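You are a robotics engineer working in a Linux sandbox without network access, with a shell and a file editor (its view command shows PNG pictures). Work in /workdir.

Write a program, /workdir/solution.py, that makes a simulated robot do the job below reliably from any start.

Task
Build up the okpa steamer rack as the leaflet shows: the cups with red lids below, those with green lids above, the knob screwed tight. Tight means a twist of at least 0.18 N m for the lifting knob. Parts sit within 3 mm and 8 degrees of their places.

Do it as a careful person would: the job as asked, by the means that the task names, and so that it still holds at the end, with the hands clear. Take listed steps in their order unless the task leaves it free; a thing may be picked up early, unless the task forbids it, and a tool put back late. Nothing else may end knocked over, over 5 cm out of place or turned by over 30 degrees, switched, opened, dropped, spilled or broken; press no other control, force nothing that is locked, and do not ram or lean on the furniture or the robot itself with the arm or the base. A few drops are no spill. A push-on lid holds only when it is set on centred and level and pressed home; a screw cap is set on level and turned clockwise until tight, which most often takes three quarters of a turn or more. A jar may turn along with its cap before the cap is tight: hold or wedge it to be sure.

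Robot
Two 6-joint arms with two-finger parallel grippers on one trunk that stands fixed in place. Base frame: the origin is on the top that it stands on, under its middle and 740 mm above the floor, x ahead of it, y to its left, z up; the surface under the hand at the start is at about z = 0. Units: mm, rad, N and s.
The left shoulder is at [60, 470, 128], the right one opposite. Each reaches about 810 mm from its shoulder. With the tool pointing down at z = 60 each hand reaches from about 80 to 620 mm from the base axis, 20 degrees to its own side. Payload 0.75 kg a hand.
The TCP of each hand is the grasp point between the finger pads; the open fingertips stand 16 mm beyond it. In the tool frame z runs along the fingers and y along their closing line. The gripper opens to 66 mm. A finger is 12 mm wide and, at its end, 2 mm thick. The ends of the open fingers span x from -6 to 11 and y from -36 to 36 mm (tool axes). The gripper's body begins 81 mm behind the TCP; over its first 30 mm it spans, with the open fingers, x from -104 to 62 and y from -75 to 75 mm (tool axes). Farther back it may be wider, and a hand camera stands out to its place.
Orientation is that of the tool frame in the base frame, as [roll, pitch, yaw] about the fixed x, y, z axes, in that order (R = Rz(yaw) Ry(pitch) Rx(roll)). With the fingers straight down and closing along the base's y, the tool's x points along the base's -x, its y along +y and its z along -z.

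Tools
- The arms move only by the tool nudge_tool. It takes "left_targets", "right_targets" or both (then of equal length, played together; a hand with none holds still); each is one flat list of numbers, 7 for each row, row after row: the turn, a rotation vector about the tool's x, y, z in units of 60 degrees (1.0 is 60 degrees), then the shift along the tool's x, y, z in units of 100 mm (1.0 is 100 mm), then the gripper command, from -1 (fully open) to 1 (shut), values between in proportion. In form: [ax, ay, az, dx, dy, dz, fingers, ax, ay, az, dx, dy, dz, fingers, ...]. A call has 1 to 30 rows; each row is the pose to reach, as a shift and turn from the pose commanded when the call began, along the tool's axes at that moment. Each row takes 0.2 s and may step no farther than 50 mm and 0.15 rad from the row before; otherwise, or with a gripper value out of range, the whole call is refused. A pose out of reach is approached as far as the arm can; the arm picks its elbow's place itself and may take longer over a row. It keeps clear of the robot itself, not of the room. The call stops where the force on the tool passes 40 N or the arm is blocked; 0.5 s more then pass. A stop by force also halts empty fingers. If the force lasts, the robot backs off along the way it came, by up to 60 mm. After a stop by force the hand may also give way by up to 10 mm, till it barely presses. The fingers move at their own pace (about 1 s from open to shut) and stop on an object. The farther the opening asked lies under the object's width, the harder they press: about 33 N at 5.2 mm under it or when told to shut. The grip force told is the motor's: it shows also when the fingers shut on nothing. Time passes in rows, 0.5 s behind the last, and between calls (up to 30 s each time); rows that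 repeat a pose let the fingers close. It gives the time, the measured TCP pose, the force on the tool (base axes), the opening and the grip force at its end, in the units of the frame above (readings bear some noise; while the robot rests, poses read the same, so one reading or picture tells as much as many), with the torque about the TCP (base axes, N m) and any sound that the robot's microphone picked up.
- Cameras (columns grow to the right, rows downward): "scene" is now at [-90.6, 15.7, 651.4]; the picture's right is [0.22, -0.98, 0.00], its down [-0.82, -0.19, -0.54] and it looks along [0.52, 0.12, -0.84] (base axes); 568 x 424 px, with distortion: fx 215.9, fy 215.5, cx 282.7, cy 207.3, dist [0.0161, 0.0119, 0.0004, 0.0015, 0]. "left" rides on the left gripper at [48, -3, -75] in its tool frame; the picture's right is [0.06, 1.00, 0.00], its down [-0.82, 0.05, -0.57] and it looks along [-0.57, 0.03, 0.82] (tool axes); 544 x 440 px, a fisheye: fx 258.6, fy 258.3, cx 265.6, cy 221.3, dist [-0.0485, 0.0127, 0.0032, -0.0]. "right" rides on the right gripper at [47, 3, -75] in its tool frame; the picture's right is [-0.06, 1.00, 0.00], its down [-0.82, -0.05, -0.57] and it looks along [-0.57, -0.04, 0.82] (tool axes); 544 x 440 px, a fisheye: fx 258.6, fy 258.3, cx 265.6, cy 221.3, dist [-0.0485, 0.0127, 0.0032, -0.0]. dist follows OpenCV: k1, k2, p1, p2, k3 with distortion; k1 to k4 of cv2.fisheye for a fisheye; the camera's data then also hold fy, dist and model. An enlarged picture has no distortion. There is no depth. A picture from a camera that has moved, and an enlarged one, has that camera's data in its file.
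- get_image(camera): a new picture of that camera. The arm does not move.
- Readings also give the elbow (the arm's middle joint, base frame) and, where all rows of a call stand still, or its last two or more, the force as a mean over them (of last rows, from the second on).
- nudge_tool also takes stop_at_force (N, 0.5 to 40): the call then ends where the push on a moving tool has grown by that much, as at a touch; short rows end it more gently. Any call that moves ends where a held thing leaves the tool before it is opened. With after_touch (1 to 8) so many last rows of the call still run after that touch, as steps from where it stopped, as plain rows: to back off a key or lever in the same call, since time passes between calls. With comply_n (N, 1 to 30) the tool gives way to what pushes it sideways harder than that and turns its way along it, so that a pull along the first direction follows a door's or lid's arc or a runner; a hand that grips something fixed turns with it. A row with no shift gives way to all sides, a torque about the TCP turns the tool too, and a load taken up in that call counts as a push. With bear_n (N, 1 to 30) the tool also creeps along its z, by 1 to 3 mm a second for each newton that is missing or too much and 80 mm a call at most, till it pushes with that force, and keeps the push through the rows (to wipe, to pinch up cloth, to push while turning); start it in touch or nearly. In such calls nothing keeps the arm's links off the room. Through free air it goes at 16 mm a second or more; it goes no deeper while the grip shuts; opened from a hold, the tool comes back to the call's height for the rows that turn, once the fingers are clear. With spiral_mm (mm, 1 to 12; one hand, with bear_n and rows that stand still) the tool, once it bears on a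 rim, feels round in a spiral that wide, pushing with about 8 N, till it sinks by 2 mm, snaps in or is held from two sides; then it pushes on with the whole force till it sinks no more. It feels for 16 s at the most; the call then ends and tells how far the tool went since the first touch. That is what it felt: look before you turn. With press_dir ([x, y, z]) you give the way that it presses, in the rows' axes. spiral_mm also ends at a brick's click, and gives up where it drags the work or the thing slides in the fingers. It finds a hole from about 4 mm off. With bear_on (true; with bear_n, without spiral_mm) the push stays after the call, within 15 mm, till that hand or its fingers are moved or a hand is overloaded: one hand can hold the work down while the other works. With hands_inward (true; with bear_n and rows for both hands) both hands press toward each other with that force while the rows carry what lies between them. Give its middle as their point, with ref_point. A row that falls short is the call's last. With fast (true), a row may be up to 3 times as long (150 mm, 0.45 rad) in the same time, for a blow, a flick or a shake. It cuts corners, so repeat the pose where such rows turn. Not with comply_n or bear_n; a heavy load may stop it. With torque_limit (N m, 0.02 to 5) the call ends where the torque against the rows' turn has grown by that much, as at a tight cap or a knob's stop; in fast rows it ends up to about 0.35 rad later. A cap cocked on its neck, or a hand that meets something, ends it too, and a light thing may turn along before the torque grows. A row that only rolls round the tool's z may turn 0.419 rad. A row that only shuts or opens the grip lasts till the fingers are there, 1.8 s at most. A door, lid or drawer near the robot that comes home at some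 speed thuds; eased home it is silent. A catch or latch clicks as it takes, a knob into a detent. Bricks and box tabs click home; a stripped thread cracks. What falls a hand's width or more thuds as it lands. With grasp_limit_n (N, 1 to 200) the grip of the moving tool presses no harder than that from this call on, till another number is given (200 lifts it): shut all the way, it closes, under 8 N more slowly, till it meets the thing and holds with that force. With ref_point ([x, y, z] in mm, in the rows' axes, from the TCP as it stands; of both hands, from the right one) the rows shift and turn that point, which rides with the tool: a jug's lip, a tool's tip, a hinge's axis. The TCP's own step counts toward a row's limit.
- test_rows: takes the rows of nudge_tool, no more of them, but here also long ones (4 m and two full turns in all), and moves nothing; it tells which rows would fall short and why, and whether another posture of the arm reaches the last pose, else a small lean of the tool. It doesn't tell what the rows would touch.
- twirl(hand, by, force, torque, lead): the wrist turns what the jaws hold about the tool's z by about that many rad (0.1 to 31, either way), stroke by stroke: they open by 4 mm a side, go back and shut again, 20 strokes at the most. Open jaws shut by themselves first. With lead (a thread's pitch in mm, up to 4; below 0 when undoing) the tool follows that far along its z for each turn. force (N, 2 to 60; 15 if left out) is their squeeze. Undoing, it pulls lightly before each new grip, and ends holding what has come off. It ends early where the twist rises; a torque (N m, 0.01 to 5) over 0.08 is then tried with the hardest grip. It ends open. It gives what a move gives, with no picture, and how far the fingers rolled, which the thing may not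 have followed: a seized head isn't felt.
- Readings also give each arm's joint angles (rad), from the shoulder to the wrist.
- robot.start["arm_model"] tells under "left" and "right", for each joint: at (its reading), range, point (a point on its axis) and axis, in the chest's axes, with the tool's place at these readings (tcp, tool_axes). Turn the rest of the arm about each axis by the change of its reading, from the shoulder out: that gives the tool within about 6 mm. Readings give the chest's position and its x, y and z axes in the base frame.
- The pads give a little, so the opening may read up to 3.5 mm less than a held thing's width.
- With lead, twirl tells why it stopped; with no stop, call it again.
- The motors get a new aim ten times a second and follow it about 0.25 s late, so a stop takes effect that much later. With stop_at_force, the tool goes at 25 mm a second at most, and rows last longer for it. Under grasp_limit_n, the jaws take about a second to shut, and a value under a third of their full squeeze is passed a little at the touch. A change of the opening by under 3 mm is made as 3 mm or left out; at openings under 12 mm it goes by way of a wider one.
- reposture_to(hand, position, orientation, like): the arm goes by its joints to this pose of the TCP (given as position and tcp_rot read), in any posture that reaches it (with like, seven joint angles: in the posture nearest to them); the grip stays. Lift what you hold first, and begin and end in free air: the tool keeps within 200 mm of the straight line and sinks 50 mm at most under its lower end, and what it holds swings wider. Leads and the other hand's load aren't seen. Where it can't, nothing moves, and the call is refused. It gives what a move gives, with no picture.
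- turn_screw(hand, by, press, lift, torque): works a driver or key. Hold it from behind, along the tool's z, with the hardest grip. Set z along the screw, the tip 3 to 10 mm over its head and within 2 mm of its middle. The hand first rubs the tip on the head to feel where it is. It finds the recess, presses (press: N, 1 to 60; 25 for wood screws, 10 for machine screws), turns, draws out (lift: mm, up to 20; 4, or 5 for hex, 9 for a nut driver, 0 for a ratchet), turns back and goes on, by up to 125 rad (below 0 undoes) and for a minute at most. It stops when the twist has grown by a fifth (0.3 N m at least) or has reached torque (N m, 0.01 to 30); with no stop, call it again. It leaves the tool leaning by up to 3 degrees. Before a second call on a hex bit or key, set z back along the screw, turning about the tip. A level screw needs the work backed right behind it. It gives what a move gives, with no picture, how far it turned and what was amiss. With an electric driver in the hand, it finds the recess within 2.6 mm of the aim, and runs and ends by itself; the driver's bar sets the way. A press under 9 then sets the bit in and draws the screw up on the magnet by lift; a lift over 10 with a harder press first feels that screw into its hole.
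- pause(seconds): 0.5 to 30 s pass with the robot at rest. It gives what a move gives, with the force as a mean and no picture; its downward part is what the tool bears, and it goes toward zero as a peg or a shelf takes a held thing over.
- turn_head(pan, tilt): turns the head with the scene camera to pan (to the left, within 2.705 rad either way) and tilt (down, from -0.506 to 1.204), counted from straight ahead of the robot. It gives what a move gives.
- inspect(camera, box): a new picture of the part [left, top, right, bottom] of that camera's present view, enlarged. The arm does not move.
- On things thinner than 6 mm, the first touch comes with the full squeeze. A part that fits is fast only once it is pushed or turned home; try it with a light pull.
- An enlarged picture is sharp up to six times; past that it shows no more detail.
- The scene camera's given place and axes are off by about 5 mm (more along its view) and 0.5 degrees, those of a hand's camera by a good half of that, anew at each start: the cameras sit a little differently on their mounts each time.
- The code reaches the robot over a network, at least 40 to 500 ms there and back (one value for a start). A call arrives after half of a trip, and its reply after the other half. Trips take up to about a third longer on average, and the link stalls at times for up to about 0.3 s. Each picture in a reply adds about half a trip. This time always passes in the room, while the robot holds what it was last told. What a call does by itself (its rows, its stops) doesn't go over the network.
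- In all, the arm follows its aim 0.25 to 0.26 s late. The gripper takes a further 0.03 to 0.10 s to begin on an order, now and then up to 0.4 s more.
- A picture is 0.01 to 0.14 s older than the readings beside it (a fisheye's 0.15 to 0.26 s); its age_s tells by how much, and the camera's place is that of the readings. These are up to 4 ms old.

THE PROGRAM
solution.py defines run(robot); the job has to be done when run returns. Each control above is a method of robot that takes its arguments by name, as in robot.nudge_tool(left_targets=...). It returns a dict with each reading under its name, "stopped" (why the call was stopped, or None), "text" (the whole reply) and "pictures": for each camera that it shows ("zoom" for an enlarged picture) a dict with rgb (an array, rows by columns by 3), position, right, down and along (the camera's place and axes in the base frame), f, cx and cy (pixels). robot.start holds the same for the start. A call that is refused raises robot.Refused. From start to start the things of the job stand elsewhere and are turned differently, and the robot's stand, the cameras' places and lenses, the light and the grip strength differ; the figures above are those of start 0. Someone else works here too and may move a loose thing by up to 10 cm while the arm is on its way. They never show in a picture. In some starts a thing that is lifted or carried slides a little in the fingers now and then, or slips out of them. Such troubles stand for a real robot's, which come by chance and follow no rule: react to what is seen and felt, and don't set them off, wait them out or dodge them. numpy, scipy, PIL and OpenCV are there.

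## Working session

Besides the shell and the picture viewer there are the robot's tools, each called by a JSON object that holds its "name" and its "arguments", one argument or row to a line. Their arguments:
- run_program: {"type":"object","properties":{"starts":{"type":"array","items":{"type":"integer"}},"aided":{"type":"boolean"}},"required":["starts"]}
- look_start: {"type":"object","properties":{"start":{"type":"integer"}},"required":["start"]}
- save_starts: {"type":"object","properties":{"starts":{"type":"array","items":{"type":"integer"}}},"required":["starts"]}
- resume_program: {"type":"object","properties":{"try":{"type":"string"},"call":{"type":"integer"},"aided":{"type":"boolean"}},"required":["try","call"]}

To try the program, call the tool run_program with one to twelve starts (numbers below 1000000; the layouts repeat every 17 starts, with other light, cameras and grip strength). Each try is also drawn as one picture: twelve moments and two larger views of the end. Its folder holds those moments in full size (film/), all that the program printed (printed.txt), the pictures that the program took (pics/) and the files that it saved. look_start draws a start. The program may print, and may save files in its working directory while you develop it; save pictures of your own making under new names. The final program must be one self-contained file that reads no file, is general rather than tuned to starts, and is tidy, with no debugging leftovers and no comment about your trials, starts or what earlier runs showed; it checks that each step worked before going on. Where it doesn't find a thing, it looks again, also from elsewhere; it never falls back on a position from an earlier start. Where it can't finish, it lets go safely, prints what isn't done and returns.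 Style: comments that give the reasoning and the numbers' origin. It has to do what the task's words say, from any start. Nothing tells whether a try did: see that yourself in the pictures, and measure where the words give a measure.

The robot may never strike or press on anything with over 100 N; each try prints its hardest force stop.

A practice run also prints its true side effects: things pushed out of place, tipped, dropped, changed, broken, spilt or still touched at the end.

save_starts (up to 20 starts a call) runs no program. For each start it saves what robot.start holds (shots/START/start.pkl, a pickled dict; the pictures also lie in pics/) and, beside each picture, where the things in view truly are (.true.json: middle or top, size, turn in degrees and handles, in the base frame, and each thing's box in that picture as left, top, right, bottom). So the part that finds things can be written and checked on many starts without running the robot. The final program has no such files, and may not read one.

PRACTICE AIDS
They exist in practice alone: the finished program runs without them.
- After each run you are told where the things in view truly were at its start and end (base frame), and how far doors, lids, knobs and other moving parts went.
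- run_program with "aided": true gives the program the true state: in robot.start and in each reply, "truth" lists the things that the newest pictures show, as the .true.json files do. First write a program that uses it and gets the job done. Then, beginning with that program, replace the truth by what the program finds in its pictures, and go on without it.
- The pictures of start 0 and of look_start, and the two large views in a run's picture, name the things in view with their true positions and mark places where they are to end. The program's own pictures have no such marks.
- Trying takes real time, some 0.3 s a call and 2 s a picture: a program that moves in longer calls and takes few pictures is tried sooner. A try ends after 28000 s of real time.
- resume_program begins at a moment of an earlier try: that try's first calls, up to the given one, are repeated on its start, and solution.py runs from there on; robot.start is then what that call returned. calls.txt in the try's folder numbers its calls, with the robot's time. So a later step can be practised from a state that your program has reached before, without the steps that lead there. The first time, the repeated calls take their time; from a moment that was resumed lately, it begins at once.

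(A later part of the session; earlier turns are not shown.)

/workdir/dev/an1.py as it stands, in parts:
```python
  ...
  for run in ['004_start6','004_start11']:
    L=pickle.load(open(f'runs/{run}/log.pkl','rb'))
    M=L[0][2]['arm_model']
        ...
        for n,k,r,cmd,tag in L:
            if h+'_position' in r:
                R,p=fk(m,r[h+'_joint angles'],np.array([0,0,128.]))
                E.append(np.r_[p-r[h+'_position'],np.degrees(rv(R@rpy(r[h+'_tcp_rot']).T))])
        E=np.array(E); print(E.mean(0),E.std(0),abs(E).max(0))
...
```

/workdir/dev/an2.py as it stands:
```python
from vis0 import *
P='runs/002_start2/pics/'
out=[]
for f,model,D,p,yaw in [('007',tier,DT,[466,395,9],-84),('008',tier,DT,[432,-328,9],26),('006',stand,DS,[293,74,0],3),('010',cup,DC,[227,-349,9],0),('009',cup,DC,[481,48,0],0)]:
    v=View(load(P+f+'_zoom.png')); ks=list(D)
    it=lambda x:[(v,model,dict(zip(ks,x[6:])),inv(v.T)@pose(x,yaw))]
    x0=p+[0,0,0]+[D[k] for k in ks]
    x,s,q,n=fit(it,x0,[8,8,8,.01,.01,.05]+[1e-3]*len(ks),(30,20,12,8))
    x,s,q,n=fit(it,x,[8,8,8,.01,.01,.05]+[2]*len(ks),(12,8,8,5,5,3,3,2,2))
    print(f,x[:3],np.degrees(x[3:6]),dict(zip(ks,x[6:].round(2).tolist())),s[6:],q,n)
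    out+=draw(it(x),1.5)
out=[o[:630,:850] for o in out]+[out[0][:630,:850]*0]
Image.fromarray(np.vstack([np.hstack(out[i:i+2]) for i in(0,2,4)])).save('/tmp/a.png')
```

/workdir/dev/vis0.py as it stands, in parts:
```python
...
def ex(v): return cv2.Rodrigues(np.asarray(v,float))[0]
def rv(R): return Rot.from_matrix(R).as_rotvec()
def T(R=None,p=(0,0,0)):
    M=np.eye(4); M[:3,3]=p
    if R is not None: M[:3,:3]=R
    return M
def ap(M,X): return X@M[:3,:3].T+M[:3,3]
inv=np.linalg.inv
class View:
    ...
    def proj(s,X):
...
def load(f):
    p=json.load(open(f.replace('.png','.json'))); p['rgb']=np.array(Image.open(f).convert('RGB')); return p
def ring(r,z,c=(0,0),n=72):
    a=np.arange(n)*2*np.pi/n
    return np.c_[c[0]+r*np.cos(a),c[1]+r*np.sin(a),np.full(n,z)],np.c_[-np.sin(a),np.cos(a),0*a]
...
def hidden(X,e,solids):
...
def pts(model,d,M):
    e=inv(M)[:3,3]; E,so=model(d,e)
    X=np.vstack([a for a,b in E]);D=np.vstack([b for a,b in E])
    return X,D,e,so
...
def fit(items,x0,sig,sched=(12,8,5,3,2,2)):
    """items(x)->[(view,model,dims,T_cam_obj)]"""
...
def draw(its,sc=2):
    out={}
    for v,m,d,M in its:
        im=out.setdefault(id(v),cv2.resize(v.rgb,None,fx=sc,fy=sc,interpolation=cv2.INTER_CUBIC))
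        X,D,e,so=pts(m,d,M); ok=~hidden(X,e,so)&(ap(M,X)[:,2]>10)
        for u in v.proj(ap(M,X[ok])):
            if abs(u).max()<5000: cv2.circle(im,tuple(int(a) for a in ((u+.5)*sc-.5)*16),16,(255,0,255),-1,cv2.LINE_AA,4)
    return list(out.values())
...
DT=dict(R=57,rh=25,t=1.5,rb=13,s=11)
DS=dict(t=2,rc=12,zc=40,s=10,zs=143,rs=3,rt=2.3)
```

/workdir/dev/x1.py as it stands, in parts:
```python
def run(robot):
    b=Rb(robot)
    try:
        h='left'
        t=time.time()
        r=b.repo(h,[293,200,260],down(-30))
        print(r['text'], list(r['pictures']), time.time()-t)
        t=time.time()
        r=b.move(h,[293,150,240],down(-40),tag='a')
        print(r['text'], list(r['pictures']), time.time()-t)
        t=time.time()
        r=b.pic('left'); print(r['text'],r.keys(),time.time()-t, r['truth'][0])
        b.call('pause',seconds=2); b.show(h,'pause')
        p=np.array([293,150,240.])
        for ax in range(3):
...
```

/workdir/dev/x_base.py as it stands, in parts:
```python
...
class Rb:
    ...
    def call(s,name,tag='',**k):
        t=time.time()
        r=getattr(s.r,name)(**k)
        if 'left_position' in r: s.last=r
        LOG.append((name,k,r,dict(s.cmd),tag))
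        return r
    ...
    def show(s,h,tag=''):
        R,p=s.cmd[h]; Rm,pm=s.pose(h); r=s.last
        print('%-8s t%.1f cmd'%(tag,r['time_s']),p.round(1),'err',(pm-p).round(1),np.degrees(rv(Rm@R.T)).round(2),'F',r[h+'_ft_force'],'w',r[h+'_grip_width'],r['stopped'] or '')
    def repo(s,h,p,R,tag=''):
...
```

View /tmp/a.png

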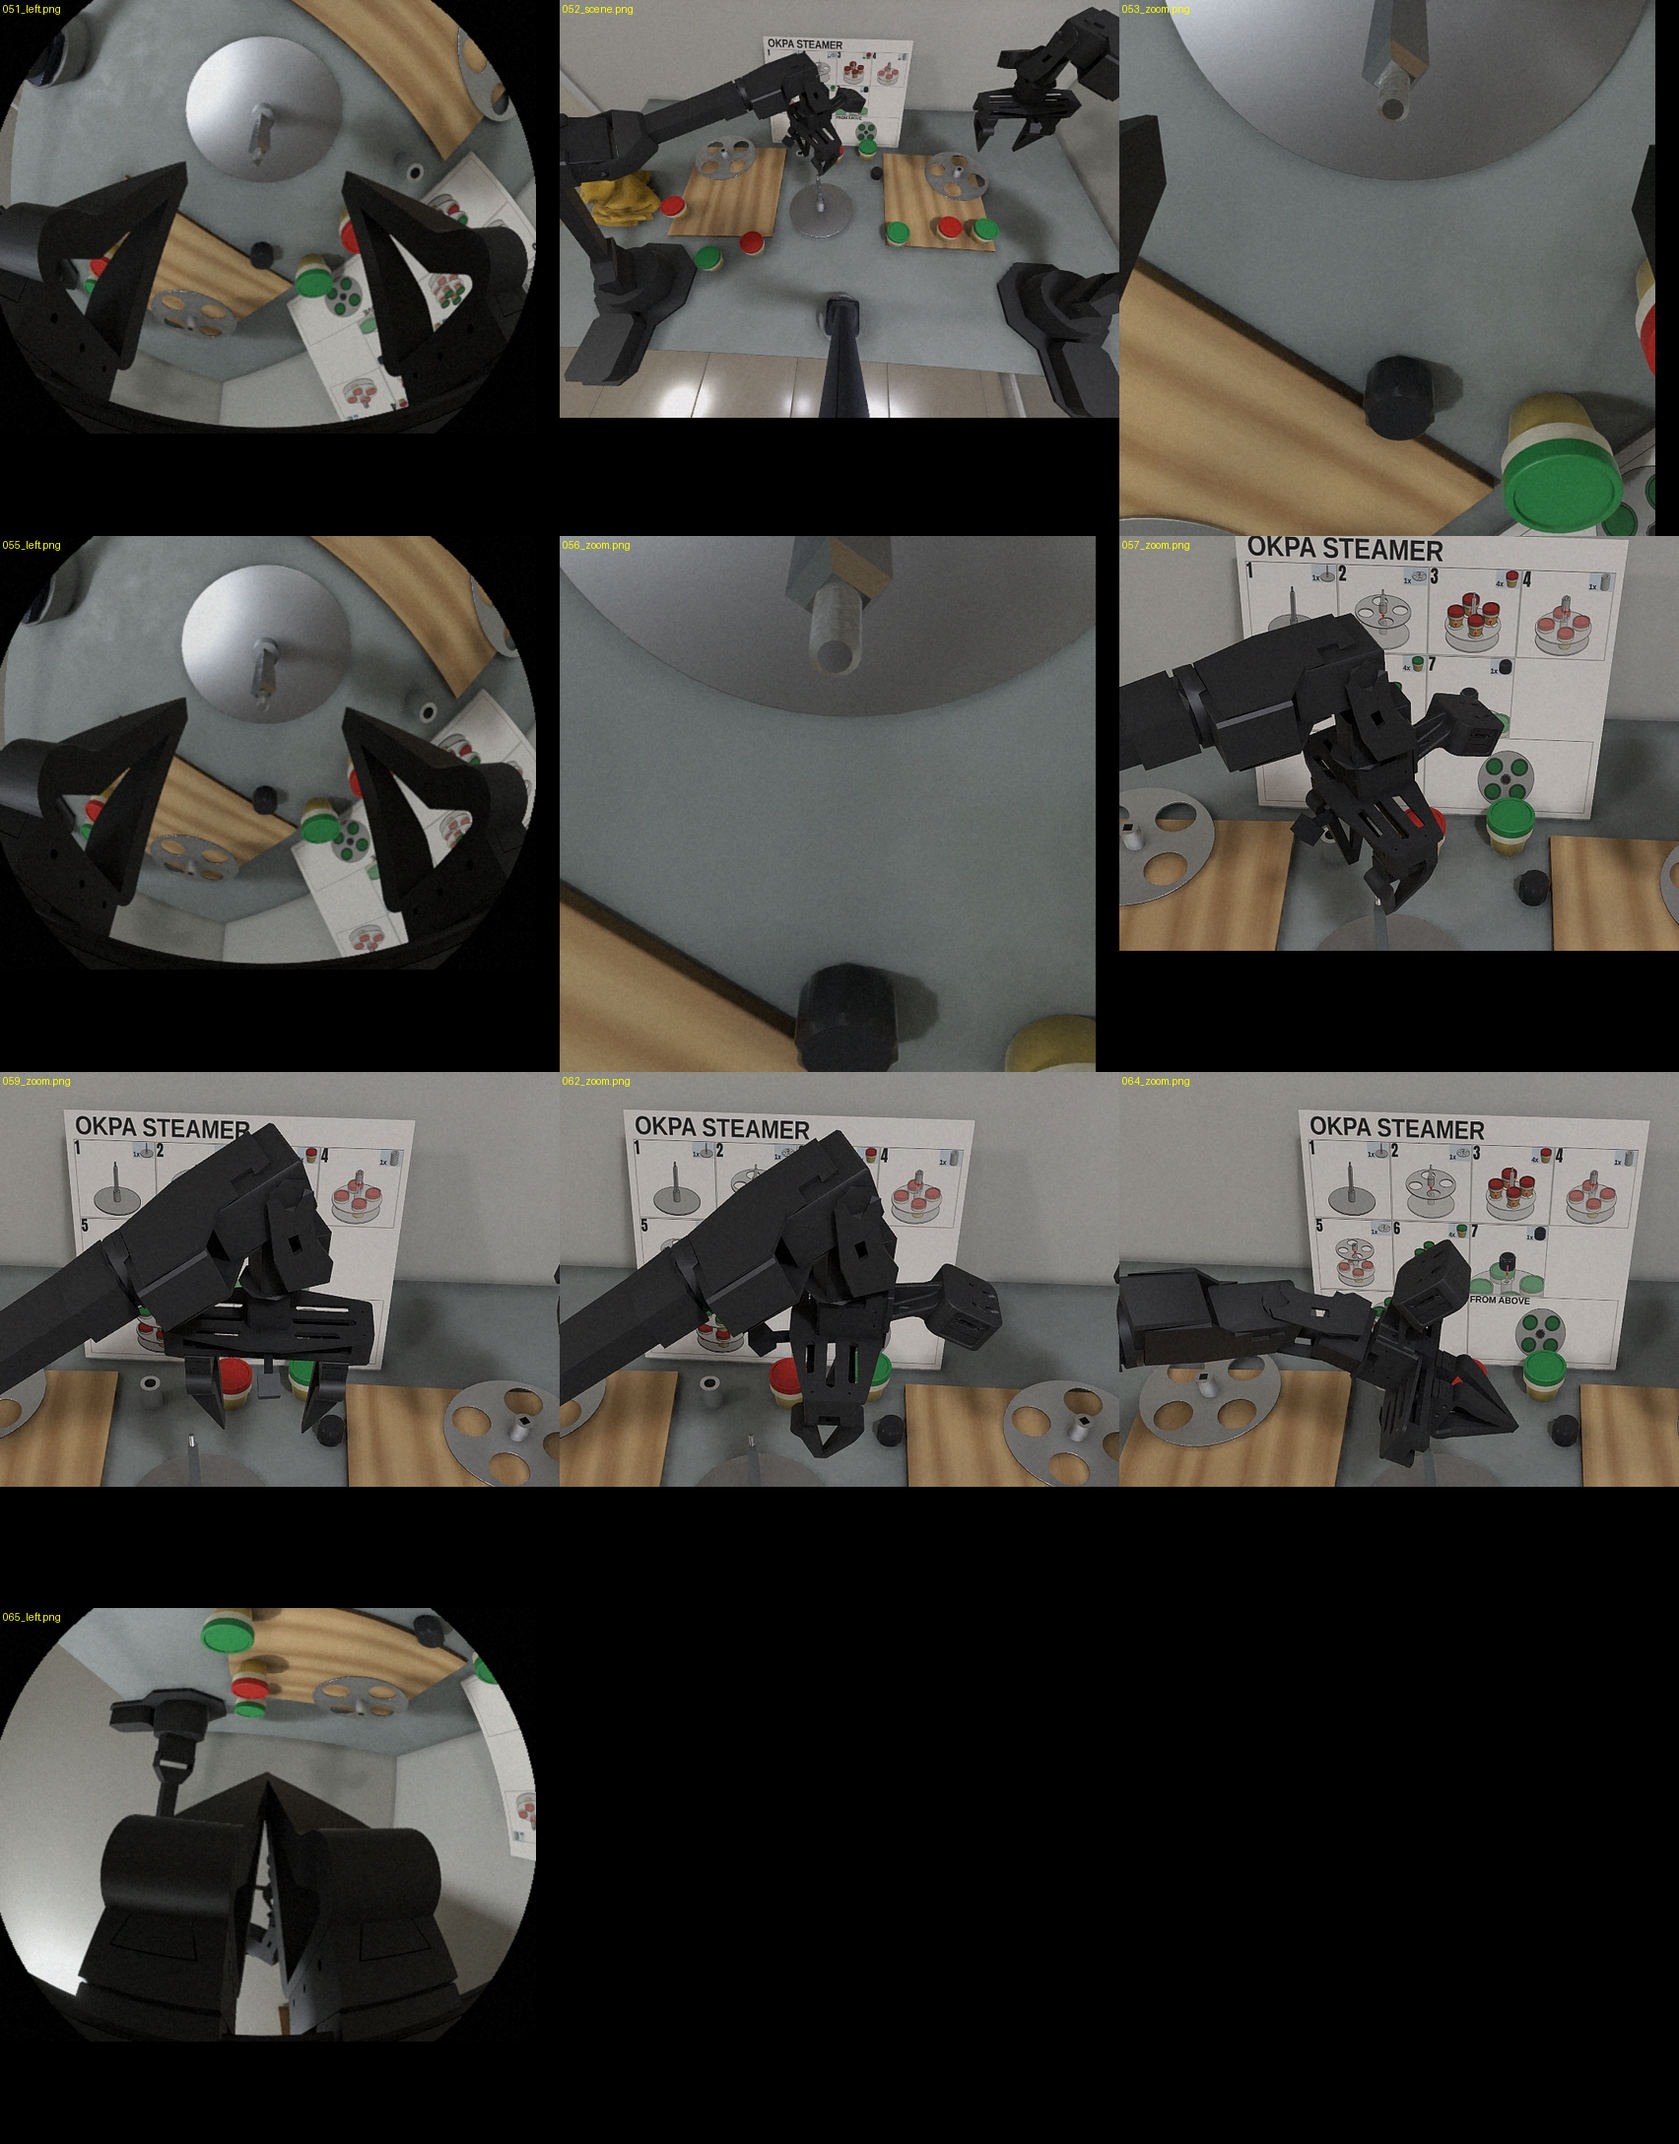

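```bash
cd /workdir; python3 dev/an2.py
```

```text
007 [455.03 394.59   8.05] [0.14 0.34 0.04] {'R': 58.39, 'rh': 25.15, 't': 2.9, 'rb': 11.85, 's': 10.29} [0.04 0.03 0.06 0.05 0.12] 0.9825072886297376 343
008 [ 425.98 -320.7     6.74] [0.1  0.31 0.77] {'R': 58.37, 'rh': 25.15, 't': 2.86, 'rb': 11.87, 's': 10.28} [0.04 0.02 0.07 0.04 0.12] 0.9912790697674418 344
006 [290.59  77.36  -7.4 ] [0.09 0.14 0.76] {'t': 4.13, 'rc': 11.96, 'zc': 43.76, 's': 10.13, 'zs': 143.0, 'rs': 3.33, 'rt': 1.84} [0.53 0.06 0.41 0.09 2.   0.08 0.08] 0.9240506329113924 237
010 [ 230.71 -351.66    1.89] [ 0.06  0.53 -0.  ] {'rb': 19.67, 'z1': 31.91, 'r1': 22.44, 'r2': 28.52, 'z2': 42.68, 'r3': 28.52, 'rt': 28.69} [0.23 0.24 0.55 0.1  0.26 0.13 0.13] 0.6137931034482759 145
009 [486.06  52.68  -9.79] [ 0.09  0.78 -0.  ] {'rb': 21.99, 'z1': 32.65, 'r1': 24.28, 'r2': 28.38, 'z2': 43.32, 'r3': 28.09, 'rt': 28.27} [0.16 0.27 0.57 0.14 0.28 0.46 0.17] 0.7655172413793103 145
```

View /tmp/a.png

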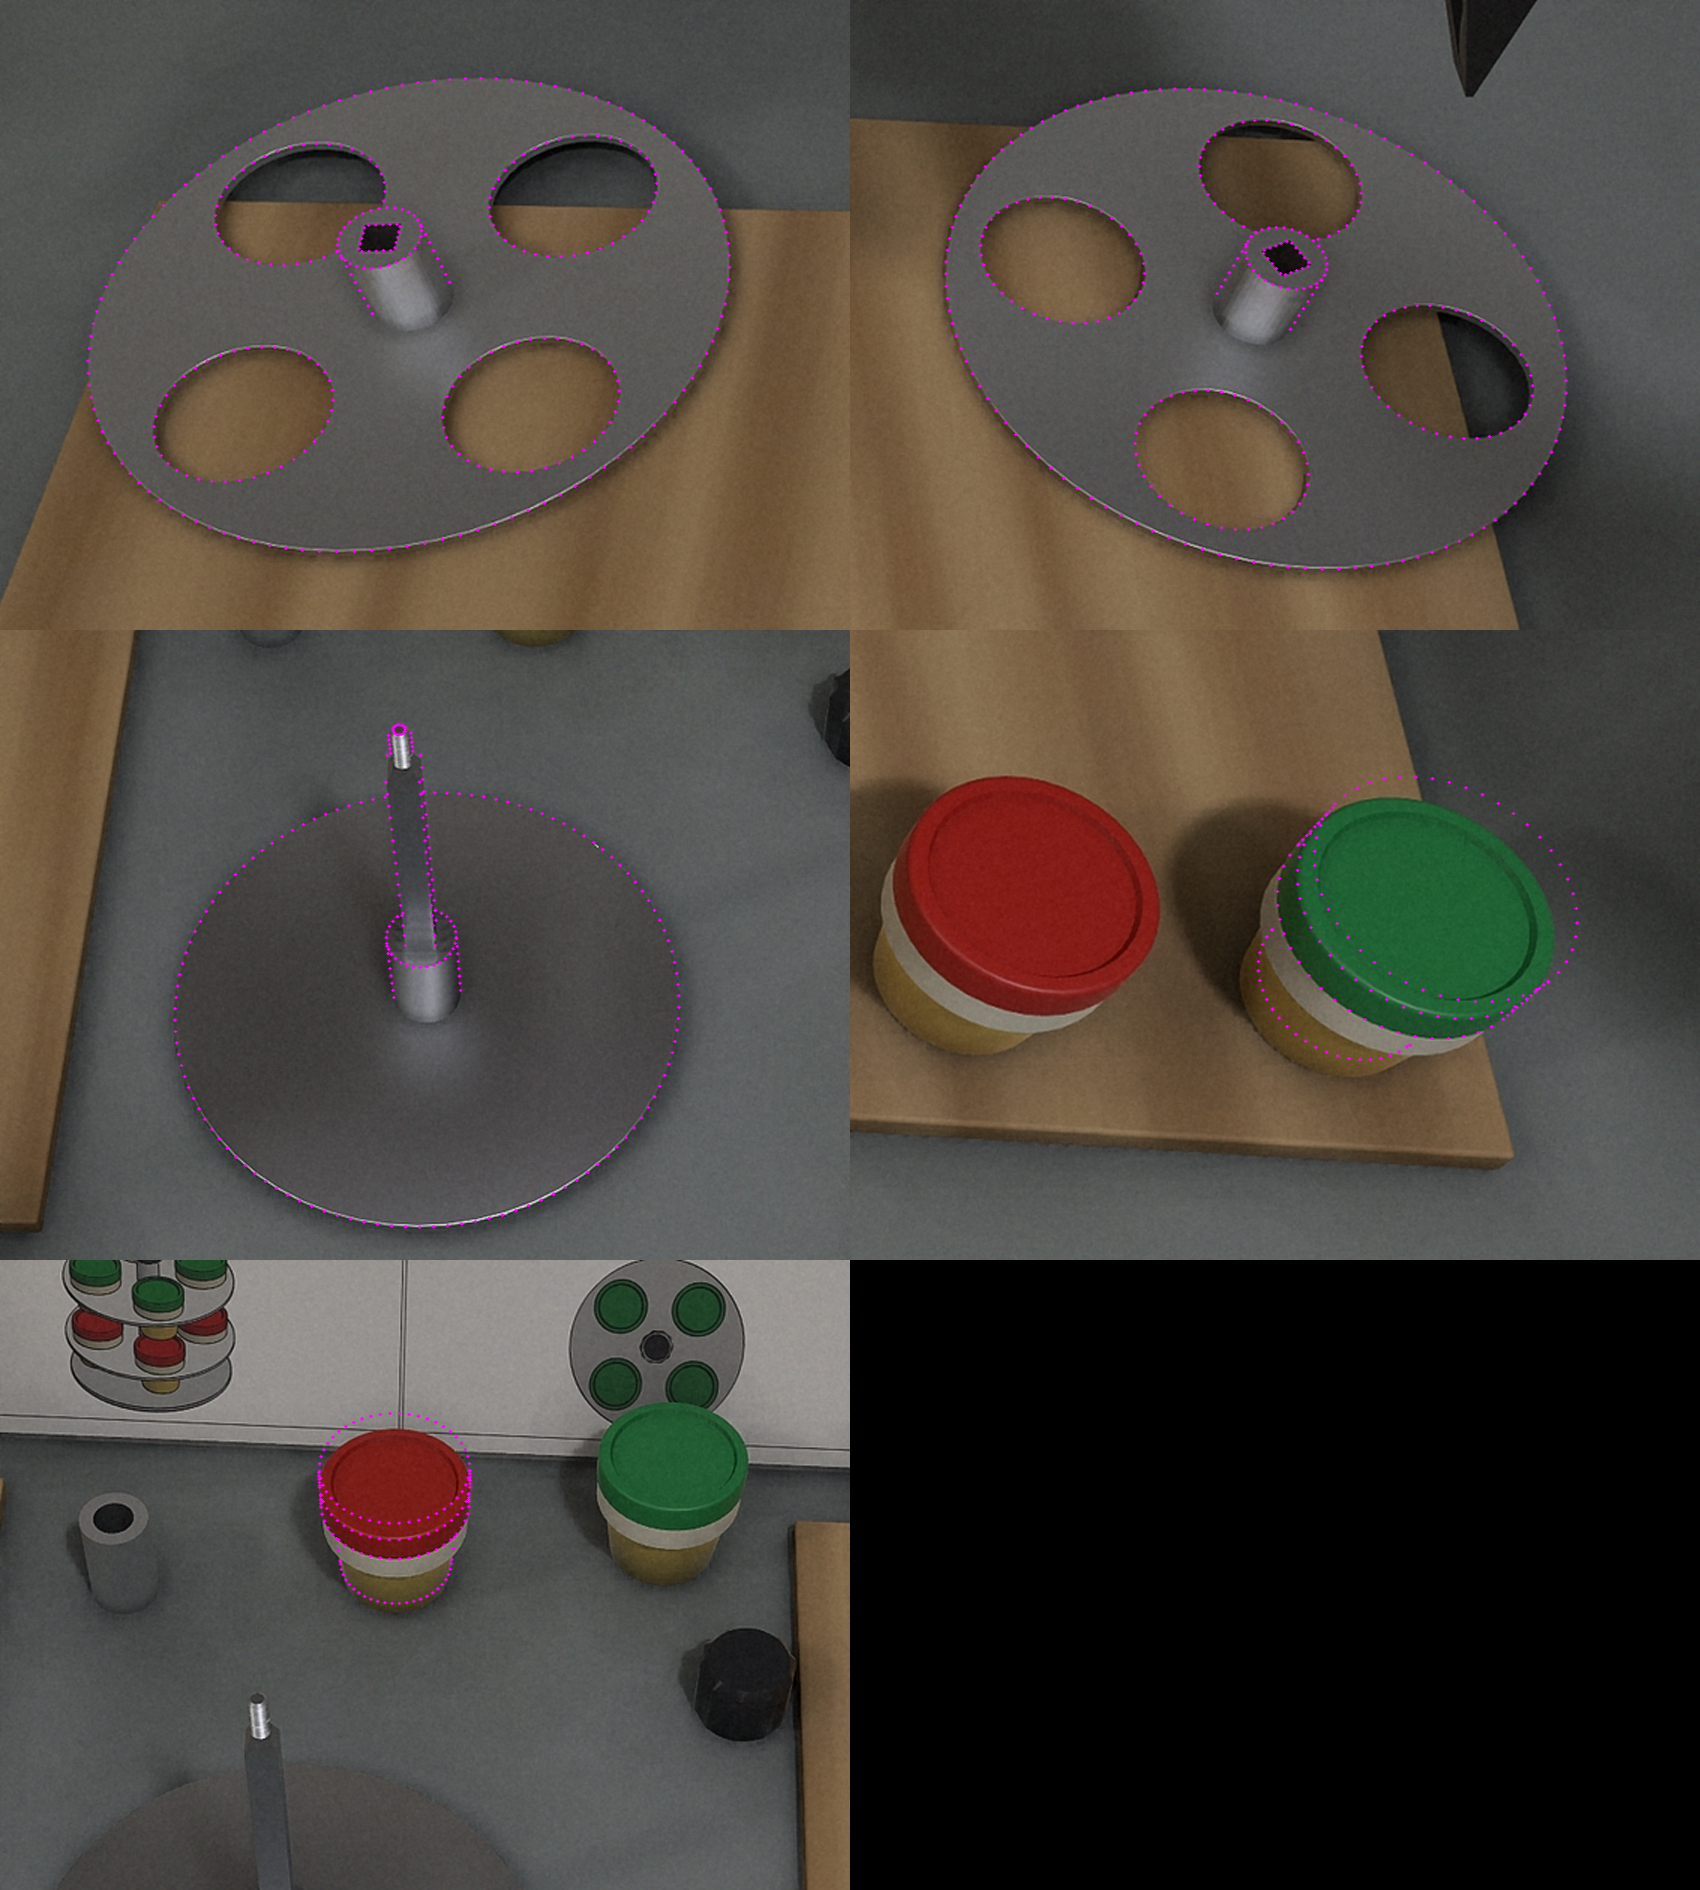

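```bash
cd /workdir; cat > dev/an3.py <<'E'
from vis0 import *
import vis0,sys,copy
DT.update(R=58.3,rh=25.1,t=3,rb=12,s=10.4); DS.update(t=4,zc=44)
def lid(d,e):
    so=[(41,28.5,52,28.5)]
    X,D=ring(28.5,52,n=48); far=(X[:,:2]@e[:2])<28.5**2
    X2,D2=ring(28.5,41,n=48)
    E=[(X[far],D[far]),(X2[~far],D2[~far])]
    return E,so
class Lid:
    cache={}
def lidm(d,e):
    X,D=ring(28.5,52,n=48); X[:,2]=np.where((X[:,:2]@d['e'][:2])<28.5**2,52,41); return [(X,D)],[]
def chan(v,k):
    w=copy.copy(v); c=cv2.GaussianBlur(v.rgb.astype(np.float32),(0,0),.7); 
    s=(c[...,0]-c[...,1]*1.5 if k=='red' else c[...,1]-c[...,0]*1.15)/(c.sum(2)+30)
    w.img=np.repeat(np.clip(s*600,0,150)[...,None],3,2); return w
res=[]
for run in sys.argv[1:]:
    L=pickle.load(open(f'runs/{run}/log.pkl','rb')); out=[]
    for i,(n,k,r,cmd,tag) in enumerate(L):
        if 'left_position' in r: last=r
        if tag!='view': continue
        h=k['camera']; v=View(r['pictures'][h]); th=r['truth']
        v.mask=cv2.dilate((cv2.GaussianBlur(v.rgb,(0,0),1).max(2)<42).astype(np.uint8),np.ones((7,7)))>0
        ch={c:chan(v,c) for c in('red','green')}
        obj=[]
        for t in th:
            if 'size' not in t: continue
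            p=[*t['centre'][:2],t['foot_top_z'][0]]; M=T(ex([0,0,np.radians(t['yaw'])]),p)
            if np.linalg.norm(v.T[:3,3]-p)>520: continue
            if 'cup' in t['name'] and 'board' not in t['name']: obj.append((ch[t['name'].split()[0]],lidm,{'e':ap(inv(M),v.T[:3,3])},M))
            if 'tier' in t['name']: obj.append((v,tier,DT,M))
            if 'stand' in t['name']: obj.append((v,stand,DS,M))
        it=lambda x:[(a,m,d,inv(v.T@T(ex(x[3:6]),x[:3]))@M) for a,m,d,M in obj]
        # coarse
        Xs=[]
        for a,m,d,M in it(np.zeros(6)):
            X,D,e,so=pts(m,d,M); g=cv2.GaussianBlur(np.minimum(np.linalg.norm(np.dstack([cv2.Sobel(a.img,-1,1,0),cv2.Sobel(a.img,-1,0,1)]),axis=2),80)*~v.mask,(0,0),2.5)
            Xs.append((ap(M,X[~hidden(X,e,so)]),g))
        best=(-1,)
        for a in np.radians(np.arange(-9,9.1,.75)):
          for b in np.radians(np.arange(-9,9.1,.75)):
            for c in np.radians([-4,-2,0,2,4]):
                R=ex([a,b,c]); s=0
                for X,g in Xs:
                    u=v.proj(X[::2]@R).astype(np.float32); s+=cv2.remap(g,u[None,:,0],u[None,:,1],cv2.INTER_LINEAR).sum()
                if s>best[0]: best=(s,a,b,c)
        x=np.r_[0,0,0,best[1:]]
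        x,s,q,n=fit(it,x,[15]*3+[.05]*3,(10,8,6,4,3,2,2))
        Tc=v.T@T(ex(x[3:6]),x[:3])
        Tt=T(Rot.from_euler('xyz',last[h+'_tcp_rot']).as_matrix(),last[h+'_position'])
        Tt2=Tc@inv(v.T)@Tt; Dl=inv(Tt)@Tt2
        print(run,h,'tool dp',Dl[:3,3].round(1),'dr',np.degrees(rv(Dl[:3,:3])),'| base',(Tt2-Tt)[:3,3].round(1),'sd %.1f %.2f q %.2f n %d'%(s[:3].max(),np.degrees(s[3:].max()),q,n))
        res.append(dict(run=run,h=h,Tc=Tc,Tread=v.T,Tt=Tt,q=last[h+'_joint angles'],sd=s,qual=q,n=n,F=last[h+'_ft_force'],cmd=cmd[h]))
        out.append(draw([(v,)+a[1:] for a in it(x)],1)[0])
pickle.dump(res,open('/tmp/an3.pkl','wb'))
E
timeout 570 python3 dev/an3.py 004_start6 004_start11 > /tmp/an3.txt; awk 'NR%3==0' /tmp/an3.txt
```

```text
004_start6 left tool dp [2.  3.7 0.8] dr [0.9  0.66 0.32] | base [ 0.1  4.3 -0.6] sd 0.3 0.08 q 0.89 n 597
004_start6 left tool dp [-0.2  1.5  0.2] dr [-0.89  1.28  0.09] | base [0.2 1.5 0.1] sd 0.3 0.04 q 0.84 n 512
004_start6 left tool dp [-0.9 -0.2  0.4] dr [-0.19  1.06  0.24] | base [ 0.8  0.3 -0.5] sd 0.7 0.12 q 0.93 n 355
004_start6 left tool dp [-0.9 -0.5  1.5] dr [-0.47  0.8   0.14] | base [ 0.8  0.2 -1.6] sd 0.7 0.13 q 0.93 n 385
004_start6 left tool dp [-1.  -4.4 -1.5] dr [-0.57  0.06 -0.25] | base [2.2 4.2 0. ] sd 0.4 0.07 q 0.79 n 519
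004_start6 left tool dp [-3.7 -4.2 -1.7] dr [-0.36 -0.01 -0.01] | base [ 0.3  5.7 -1. ] sd 0.9 0.12 q 0.78 n 391
004_start6 left tool dp [ 0.6 -4.7 -1.9] dr [-0.15 -0.52 -0.55] | base [3.2 3.9 0.7] sd 0.3 0.05 q 0.65 n 441
004_start6 left tool dp [-0.2 -3.6 -0.8] dr [-0.27 -0.   -0.46] | base [2.2 2.9 0. ] sd 0.2 0.07 q 0.89 n 408
004_start6 right tool dp [-5.6 -3.1  9.1] dr [ 0.24  3.12 -1.51] | base [ 4.6  4.7 -9. ] sd 0.2 0.05 q 0.75 n 449
004_start6 right tool dp [-8.8 -0.6 10.6] dr [ 0.77  0.76 -2.78] | base [12.2  4.9 -4. ] sd 0.2 0.06 q 0.80 n 373
004_start6 right tool dp [-9.2 -4.8  7.1] dr [ 1.9   0.82 -1.6 ] | base [10.7 -1.3 -6.5] sd 0.2 0.08 q 0.88 n 315
004_start6 right tool dp [-5.8 -1.8 11.1] dr [ 0.48  2.54 -1.36] | base [ 6.6  4.4 -9.8] sd 0.5 0.09 q 0.92 n 366
004_start6 right tool dp [-6.8 -1.3 10.7] dr [ 1.94  1.73 -1.65] | base [ 8.   1.3 -9.8] sd 0.5 0.08 q 0.82 n 314
004_start6 right tool dp [ -6.1 -11.6   6.3] dr [ 0.62  2.   -3.42] | base [13.6 -4.2 -3.2] sd 0.6 0.11 q 0.65 n 483
004_start6 right tool dp [-2.9  2.5  5.4] dr [-1.19  2.46 -2.13] | base [-4.7  2.5 -3.9] sd 0.3 0.08 q 0.56 n 205
004_start6 right tool dp [-3.1  1.7  5.8] dr [-1.02  3.03 -2.07] | base [-2.4  5.1 -3.8] sd 0.2 0.05 q 0.67 n 411
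004_start6 right tool dp [-7.9 -4.4  9. ] dr [ 2.22  1.33 -1.57] | base [ 9.6 -0.9 -8.4] sd 0.4 0.09 q 0.91 n 421
004_start11 left tool dp [-1.3  0.9 -1.8] dr [-1.46  1.07  1.69] | base [ 0.4 -1.1  2.1] sd 0.3 0.06 q 0.69 n 308
004_start11 left tool dp [-4.8 -0.8 -6.9] dr [-2.03 -1.09  1.17] | base [-2.9 -5.1  6.1] sd 0.4 0.06 q 0.68 n 355
004_start11 left tool dp [-2.3 -2.7 -6.2] dr [-1.14 -1.61  2.4 ] | base [-1.3 -3.1  6.3] sd 0.4 0.09 q 0.73 n 578
004_start11 left tool dp [-2.5 -5.7 -7.8] dr [ 0.2  -1.92  2.57] | base [-0.3 -5.5  8.3] sd 0.4 0.06 q 0.79 n 528
004_start11 left tool dp [ 2.4 -2.  -4.2] dr [1.57 0.95 2.06] | base [4.  0.9 3.3] sd 0.2 0.04 q 0.67 n 618
004_start11 left tool dp [ 2.5  0.1 -1.6] dr [1.63 0.69 1.99] | base [ 2.1 -0.4  2.2] sd 0.7 0.12 q 0.81 n 300
004_start11 left tool dp [ 1.5 -3.4 -6.4] dr [1.5  1.07 1.19] | base [2.9 4.2 5.3] sd 0.8 0.11 q 0.84 n 472
004_start11 left tool dp [-5.   1.3 -8.2] dr [ 3.78 -7.86 -0.03] | base [-4.6  6.3  5.7] sd 0.6 0.10 q 0.36 n 507
004_start11 left tool dp [-5.9 16.  14. ] dr [-1.46  3.57 -9.67] | base [ -6.8 -20.6  -4. ] sd 10.5 1.35 q 0.47 n 126
004_start11 right tool dp [-1.2 -3.1  7.8] dr [-0.81  3.97  2.16] | base [ 2.9 -3.7 -7. ] sd 0.6 0.13 q 0.96 n 280
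004_start11 right tool dp [11.1 -6.5  2.5] dr [9.64 9.91 2.54] | base [ 6.4 -9.1 -6.8] sd 0.9 0.10 q 0.35 n 637
004_start11 right tool dp [  1.  -15.    4.3] dr [-0.71  4.1   2.17] | base [  9.1 -12.3  -3. ] sd 0.4 0.09 q 0.81 n 534
004_start11 right tool dp [-0.7  2.4  3.6] dr [-3.5   1.21  2.14] | base [-0.9  1.8 -3.9] sd 0.6 0.13 q 0.87 n 203
004_start11 right tool dp [-1.7  3.9  2.7] dr [-2.81  2.29  2.35] | base [-0.1  4.  -3.1] sd 0.8 0.20 q 0.89 n 160
004_start11 right tool dp [-0.7  2.8  4.8] dr [-4.08 -0.5   2.46] | base [-1.8  1.3 -5.1] sd 0.5 0.10 q 0.87 n 369
004_start11 right tool dp [ -5.9 -12.5   0.6] dr [0.5  5.15 0.73] | base [  8.8 -10.4   1.9] sd 0.3 0.06 q 0.67 n 443
004_start11 right tool dp [10.3 -2.3  4.8] dr [-4.18 -0.32 -0.16] | base [  1.6 -11.4  -1.7] sd 0.2 0.05 q 0.80 n 595
```

```bash
cd /workdir; cat > dev/kin0.py <<'E'
from vis0 import *
def Rz(a): return T(ex([0,0,a]))
def Ry(a): return T(ex([0,a,0]))
def Tr(*p): return T(None,p)
def q6(h,q):
    s=-1 if h=='left' else 1
    return np.array([s*q[0],q[1],q[3],s*q[4],q[5],s*q[6]])
def frames(h,q):
    F=[Tr(60,470 if h=='left' else -470,128)@Rz(q[0])]
    F.append(F[-1]@Ry(q[1])); F.append(F[-1]@Tr(59.5,0,300)@Ry(q[2])); F.append(F[-1]@Tr(0,0,200)@Rz(q[3]))
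    F.append(F[-1]@Tr(0,0,100)@Ry(q[4])); F.append(F[-1]@Tr(0,0,199.7)@Rz(q[5]))
    return F
def fk(h,q): return frames(h,q)[-1]
AX=[2,1,1,2,1,2]
def grav(h,q):
    F=frames(h,q); com=[(1,(20,0,206),.79),(2,(0,0,105),.32),(3,(0,0,52),.41),(4,(0,0,46),.115),(5,(-5,0,-110),.6)]
    t=np.zeros(6)
    for j in range(6):
        for k,c,m in com:
            if k>=j: t[j]+=np.cross((ap(F[k],np.array(c,float))-F[j][:3,3])/1000,[0,0,-9.81*m])@F[j][:3,AX[j]]
    return t
def ik(h,M):
    w=M[:3,3]-199.7*M[:3,2]-[60,470 if h=='left' else -470,128]
    a=np.arctan2(w[1],w[0]); r=np.hypot(w[0],w[1]); d=np.hypot(r,w[2]); L=np.hypot(59.5,300); b=np.arctan2(59.5,300)
    e=np.arccos(np.clip((d*d-L*L-300**2)/(2*L*300),-1,1))
    s=np.arctan2(r,w[2])-np.arctan2(300*np.sin(e),L+300*np.cos(e))
    q1,q2=s-b,e+b
    R=(Rz(a)@Ry(q1+q2))[:3,:3].T@M[:3,:3]
    return np.array([a,q1,q2,np.arctan2(R[1,2],R[0,2]),np.arccos(R[2,2]),np.arctan2(R[2,1],-R[2,0])])
E
cat > dev/an4.py <<'E'
from kin0 import *
res=pickle.load(open('/tmp/an3.pkl','rb'))
for run in ['004_start6','004_start11']:
  for h in('left','right'):
    D=[r for r in res if r['run']==run and r['h']==h and r['qual']>.6 and r['sd'][:3].max()<1.5]
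    for r in D:
        r['Q']=ik(h,r['Tt']); r['g']=grav(h,r['Q']); r['mount']=inv(r['Tt'])@r['Tread']
    def model(x,r):
        M=fk(h,r['Q']+x[:6]+x[6:12]*r['g']+x[18:24]*np.tanh(r['g']/.02))@r['mount']@T(ex(x[15:18]),x[12:15])
        return M
    def err(x):
        o=[]
        for r in D:
            M=model(x,r); o.append(np.r_[r['Tc'][:3,3]-M[:3,3],np.degrees(rv(r['Tc'][:3,:3]@M[:3,:3].T))])
        return np.array(o)
    for name,sig in [('off+mount',[.05]*6+[1e-9]*6+[4]*3+[.01]*3+[1e-9]*6),('+flex',[.05]*6+[.1]*6+[4]*3+[.01]*3+[1e-9]*6),('+play',[.05]*6+[.1]*6+[4]*3+[.01]*3+[.02]*6)]:
        sig=np.array(sig)
        s=least_squares(lambda y:np.r_[(err(y*sig)/[1,1,1,.2,.2,.2]).ravel(),y],np.zeros(len(sig)),loss='soft_l1'); x=s.x*sig
        print(run,h,len(D),name,'rms',np.sqrt((err(x)**2).mean(0)))
    print('  off',np.degrees(x[:6]),'flex',np.degrees(x[6:12]),'play',np.degrees(x[18:]),'mount',x[12:15],np.degrees(x[15:18]))
    if run=='004_start6' and h=='right':
        for r,e in zip(D,err(x)): print(r['Q'],r['g'],e)
E
python3 dev/an4.py
```

```text
004_start6 left 26 off+mount rms [1.21 2.3  1.1  0.29 0.26 0.23]
004_start6 left 26 +flex rms [1.1  2.4  1.04 0.28 0.26 0.22]
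004_start6 left 26 +play rms [1.11 2.37 1.05 0.3  0.24 0.2 ]
  off [ 0.72  0.47 -0.35 -0.59  0.74  0.74] flex [ 0.   -0.04  0.02  0.    0.84  0.15] play [ 0.    0.07 -0.06  0.05 -0.15 -0.54] mount [-0.66 -0.63 -0.04] [-0.01 -0.09  0.05]
004_start6 right 23 off+mount rms [2.01 2.78 2.44 0.33 0.27 0.47]
004_start6 right 23 +flex rms [1.91 2.79 1.94 0.31 0.27 0.48]
004_start6 right 23 +play rms [1.92 2.81 1.93 0.31 0.26 0.48]
  off [ 0.61  1.26 -0.67 -2.41  1.29 -0.26] flex [ 0.   -0.18  0.06  0.04 -1.76 -0.01] play [-0.    0.19 -0.1   0.08 -0.01 -0.02] mount [-1.02  4.33 10.66] [0.05 0.17 0.13]
[ 0.17 -0.    1.87  0.14  1.34 -0.95] [ 0.    4.25  3.28 -0.1  -0.02  0.  ] [ 1.02  1.55 -0.85 -0.26 -0.15  0.13]
[0.78 0.12 1.6  0.07 1.3  0.41] [ 0.    5.21  3.51 -0.03  0.1   0.  ] [-0.74 -1.21  0.36  0.   -0.06  0.21]
[ 0.43 -0.03  1.73 -0.18  1.23  0.55] [ 0.    4.39  3.57  0.11  0.15 -0.  ] [ 0.34  2.56 -1.85 -0.24 -0.05 -0.48]
[ 0.55 -0.19  2.31 -0.22  0.46  0.26] [ 0.    3.14  3.29  0.05  0.32 -0.  ] [-0.01  0.35 -1.43 -0.04  0.01 -0.14]
[ 1.1   0.09  1.79 -0.22  1.39 -0.82] [ 0.    4.73  3.24  0.1  -0.06 -0.  ] [ 3.1  -2.5   2.92  0.29 -0.07  0.07]
[ 0.5   0.22  1.68 -0.02  1.19  0.16] [ 0.    5.59  3.33  0.01  0.06 -0.  ] [ 0.51 -0.1  -0.39  0.15  0.17 -0.11]
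[ 0.25 -0.48  2.24 -0.14  0.98  0.4 ] [0.   1.84 3.64 0.07 0.25 0.  ] [-1.11  3.46 -2.95 -0.07 -0.51 -0.36]
[ 1.28  0.04  1.63 -0.33  1.21  0.76] [ 0.    4.82  3.61  0.19  0.16 -0.  ] [ 0.37 -4.29  0.86  0.47 -0.03  0.04]
[ 0.04 -0.03  1.78  0.16  1.27 -0.76] [ 0.    4.3   3.48 -0.11  0.09  0.  ] [-0.52  2.01 -2.24  0.12  0.03 -0.18]
[-0.02 -0.14  1.86  0.09  1.6  -0.23] [ 0.    3.53  3.34 -0.06 -0.07  0.  ] [ 4.61  1.57  3.23 -0.15  0.46  0.52]
[ 0.25  0.06  1.83 -0.1   1.23 -0.45] [ 0.    4.68  3.31  0.04  0.04 -0.  ] [-0.33  1.39 -1.   -0.   -0.13 -0.45]
[-0.05 -0.29  2.19  0.17  1.15 -0.27] [ 0.    2.65  3.35 -0.09  0.08  0.  ] [-1.03  5.4  -1.73 -0.31 -0.52 -0.25]
[ 1.08  0.01  1.7   0.44  1.04 -1.12] [ 0.    4.73  3.65 -0.23  0.2  -0.  ] [ 2.56 -3.9  -0.08  0.02  0.59  0.62]
[ 0.4  -0.52  2.16 -0.03  1.22 -0.32] [ 0.    1.59  3.62  0.01  0.18 -0.  ] [ 3.22 -7.3   3.12  0.1   0.23  1.87]
[ 0.59  0.41  1.35 -0.04  1.65  0.29] [ 0.    6.51  3.26  0.03 -0.13 -0.  ] [ 1.62 -3.42  1.17  1.02  0.15  0.17]
[ 0.33 -0.1   1.89 -0.08  1.25 -0.87] [ 0.    3.83  3.45  0.02  0.08 -0.  ] [ 1.76  0.05 -0.19 -0.16 -0.04  0.13]
[ 0.17 -0.15  1.98  0.01  1.15 -0.92] [ 0.    3.57  3.43 -0.03  0.1  -0.  ] [ 0.39  1.53 -0.83  0.11 -0.11 -0.29]
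[ 1.3   0.15  1.44 -0.18  1.58  1.04] [ 0.    5.3   3.45  0.13 -0.   -0.  ] [ 1.68 -1.61  2.12  0.24  0.05  0.16]
[ 0.62  0.09  1.91  0.48  1.05 -1.21] [ 0.    4.74  3.23 -0.23  0.04  0.  ] [-0.48 -2.32  3.42 -0.45  0.11  0.15]
[0.76 0.18 1.4  0.24 1.55 1.06] [ 0.    5.51  3.46 -0.11  0.01  0.  ] [-1.08  0.82  0.21 -0.04 -0.06  0.09]
[ 0.92  0.63  0.75 -0.2   1.92 -0.61] [ 0.    7.56  3.31  0.09 -0.06 -0.  ] [ 4.4   1.36 -0.16 -0.43  0.48 -0.49]
[ 0.35  0.02  1.72  0.02  1.32 -0.01] [ 0.    4.61  3.48 -0.01  0.08  0.  ] [-0.66  1.11 -1.37 -0.13  0.01  0.12]
[ 1.3  -0.05  1.65 -0.06  1.49  1.12] [0.   4.21 3.48 0.06 0.04 0.  ] [ 1.66  1.61  3.5  -0.11  0.08 -0.09]
004_start11 left 23 off+mount rms [1.76 2.9  1.59 0.3  0.29 0.27]
004_start11 left 23 +flex rms [1.8  2.77 1.66 0.3  0.28 0.26]
004_start11 left 23 +play rms [1.77 2.79 1.65 0.28 0.29 0.26]
  off [-0.82 -0.26  0.36  1.46 -1.54  0.95] flex [ 0.   -0.03  0.04 -0.06  0.15  0.05] play [-0.   -0.04  0.06  0.12  0.02 -0.01] mount [-1.93  2.44 -4.59] [-0.11 -0.01  0.16]
004_start11 right 23 off+mount rms [3.27 4.94 2.89 0.38 0.46 0.28]
004_start11 right 23 +flex rms [2.87 4.76 2.38 0.36 0.45 0.32]
004_start11 right 23 +play rms [2.71 4.81 2.39 0.33 0.47 0.32]
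  off [-2.23  1.45 -2.08  3.49  2.97 -1.15] flex [ 0.   -0.21  0.43  2.7  -4.73 -0.13] play [-0.    0.21 -0.28 -0.22  0.35 -0.27] mount [0.33 3.13 6.21] [ 0.01 -0.13 -0.18]
```

```bash
cd /workdir; cat > dev/an4.py <<'E'
from kin0 import *
res=pickle.load(open('/tmp/an3.pkl','rb'))
G=dict(off=[.05]*6,mount=[4]*3+[.01]*3,flex=[.1]*6,basep=[8]*3,baser=[.02]*2,toolp=[10]*3,toolr=[.05]*2,scale=[.02]*6,dirn=[.01]*6,link=[5]*2,harm=[.01]*12)
def unpack(y,use):
    o={};i=0
    for k,s in G.items():
        if k in use: o[k]=y[i:i+len(s)]*s; i+=len(s)
        else: o[k]=np.zeros(len(s))
    return o
for run in ['004_start6','004_start11']:
  for h in('left','right'):
    D=[r for r in res if r['run']==run and r['h']==h and r['qual']>.7 and r['sd'][:3].max()<1.2]
    for r in D:
        r['Q']=ik(h,r['Tt']); r['g']=grav(h,r['Q']); r['mount']=inv(r['Tt'])@r['Tread']
    S=Tr(60,470 if h=='left' else -470,0)
    def model(o,r):
        q=r['Q']+o['off']+o['flex']*r['g']+o['scale']*r['Q']+o['harm'][:6]*np.sin(2*r['Q'])+o['harm'][6:]*np.cos(2*r['Q'])
        M=S@T(ex([*o['baser'],0]),o['basep'])@inv(S)@fk(h,q)@T(ex([*o['toolr'],0]),o['toolp'])@r['mount']@T(ex(o['mount'][3:]),o['mount'][:3])
        return M
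    def err(o):
        e=[]
        for r in D:
            M=model(o,r); e.append(np.r_[r['Tc'][:3,3]-M[:3,3],np.degrees(rv(r['Tc'][:3,:3]@M[:3,:3].T))])
        return np.array(e)
    for use in [['off','toolp','toolr'],['off','toolp','toolr','basep'],['off','toolp','toolr','basep','baser'],['off','toolp','toolr','basep','baser','flex'],['off','toolp','toolr','basep','baser','flex','scale']]:
        n=sum(len(G[k]) for k in use)
        s=least_squares(lambda y:np.r_[(err(unpack(y,use))/[.7,.7,.7,.15,.15,.15]).ravel(),y],np.zeros(n),loss='soft_l1'); o=unpack(s.x,use)
        print(run,h,len(D),use[3:],'rms',np.sqrt((err(o)**2).mean(0)))
        if use[-1] in('flex',): print('    ',{k:(o[k] if k in('toolp','basep') else np.degrees(o[k])).round(2).tolist() for k in use})
E
python3 dev/an4.py
```

```text
004_start6 left 23 [] rms [1.07 2.37 1.11 0.3  0.24 0.24]
004_start6 left 23 ['basep'] rms [0.96 2.03 1.09 0.28 0.19 0.22]
004_start6 left 23 ['basep', 'baser'] rms [0.99 1.87 1.15 0.29 0.2  0.19]
004_start6 left 23 ['basep', 'baser', 'flex'] rms [0.84 1.94 1.12 0.27 0.19 0.18]
     {'off': [0.37, 0.65, -0.54, -0.39, 0.48, 0.48], 'toolp': [0.47, -0.97, 1.34], 'toolr': [0.02, 0.08], 'basep': [0.88, 1.13, 1.89], 'baser': [-0.29, 0.04], 'flex': [-0.0, -0.05, 0.13, 0.55, 0.04, -1.25]}
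004_start6 left 23 ['basep', 'baser', 'flex', 'scale'] rms [0.82 1.69 0.96 0.27 0.18 0.17]
004_start6 right 19 [] rms [2.07 2.45 2.34 0.33 0.27 0.28]
004_start6 right 19 ['basep'] rms [1.42 1.52 1.33 0.33 0.28 0.27]
004_start6 right 19 ['basep', 'baser'] rms [1.44 1.56 1.12 0.31 0.26 0.27]
004_start6 right 19 ['basep', 'baser', 'flex'] rms [1.42 1.52 1.05 0.34 0.21 0.27]
     {'off': [1.05, -0.63, -0.44, -2.69, 1.82, 0.22], 'toolp': [-7.68, -1.57, 5.18], 'toolr': [-0.22, -0.09], 'basep': [5.37, 2.47, -4.76], 'baser': [0.04, 0.44], 'flex': [0.0, -0.01, 0.11, 0.11, -1.22, -0.87]}
004_start6 right 19 ['basep', 'baser', 'flex', 'scale'] rms [1.41 1.48 1.08 0.34 0.21 0.27]
004_start11 left 18 [] rms [1.   2.93 1.58 0.29 0.14 0.23]
004_start11 left 18 ['basep'] rms [0.71 2.32 1.43 0.26 0.14 0.25]
004_start11 left 18 ['basep', 'baser'] rms [0.89 1.96 1.31 0.26 0.17 0.18]
004_start11 left 18 ['basep', 'baser', 'flex'] rms [0.82 1.83 1.11 0.23 0.15 0.14]
     {'off': [-0.3, 0.47, -1.92, 2.05, -1.54, 1.56], 'toolp': [0.59, -2.45, -4.34], 'toolr': [-0.11, -0.28], 'basep': [-8.64, -3.94, 2.61], 'baser': [-0.42, 0.68], 'flex': [0.0, -0.08, 0.48, -0.23, -0.22, -1.0]}
004_start11 left 18 ['basep', 'baser', 'flex', 'scale'] rms [0.65 1.88 1.17 0.22 0.13 0.12]
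004_start11 right 21 [] rms [2.24 4.78 2.72 0.38 0.29 0.24]
004_start11 right 21 ['basep'] rms [1.25 1.6  2.13 0.34 0.19 0.22]
004_start11 right 21 ['basep', 'baser'] rms [1.15 1.64 1.17 0.3  0.16 0.23]
004_start11 right 21 ['basep', 'baser', 'flex'] rms [1.09 1.58 1.25 0.3  0.14 0.23]
     {'off': [-1.0, -1.25, 1.28, 3.04, 3.25, 0.09], 'toolp': [-2.73, 1.71, 2.22], 'toolr': [0.33, -0.11], 'basep': [10.11, -1.9, -3.84], 'baser': [0.03, 0.92], 'flex': [-0.0, -0.03, -0.34, 0.53, -0.25, -1.95]}
004_start11 right 21 ['basep', 'baser', 'flex', 'scale'] rms [0.81 1.53 0.97 0.3  0.17 0.19]
```

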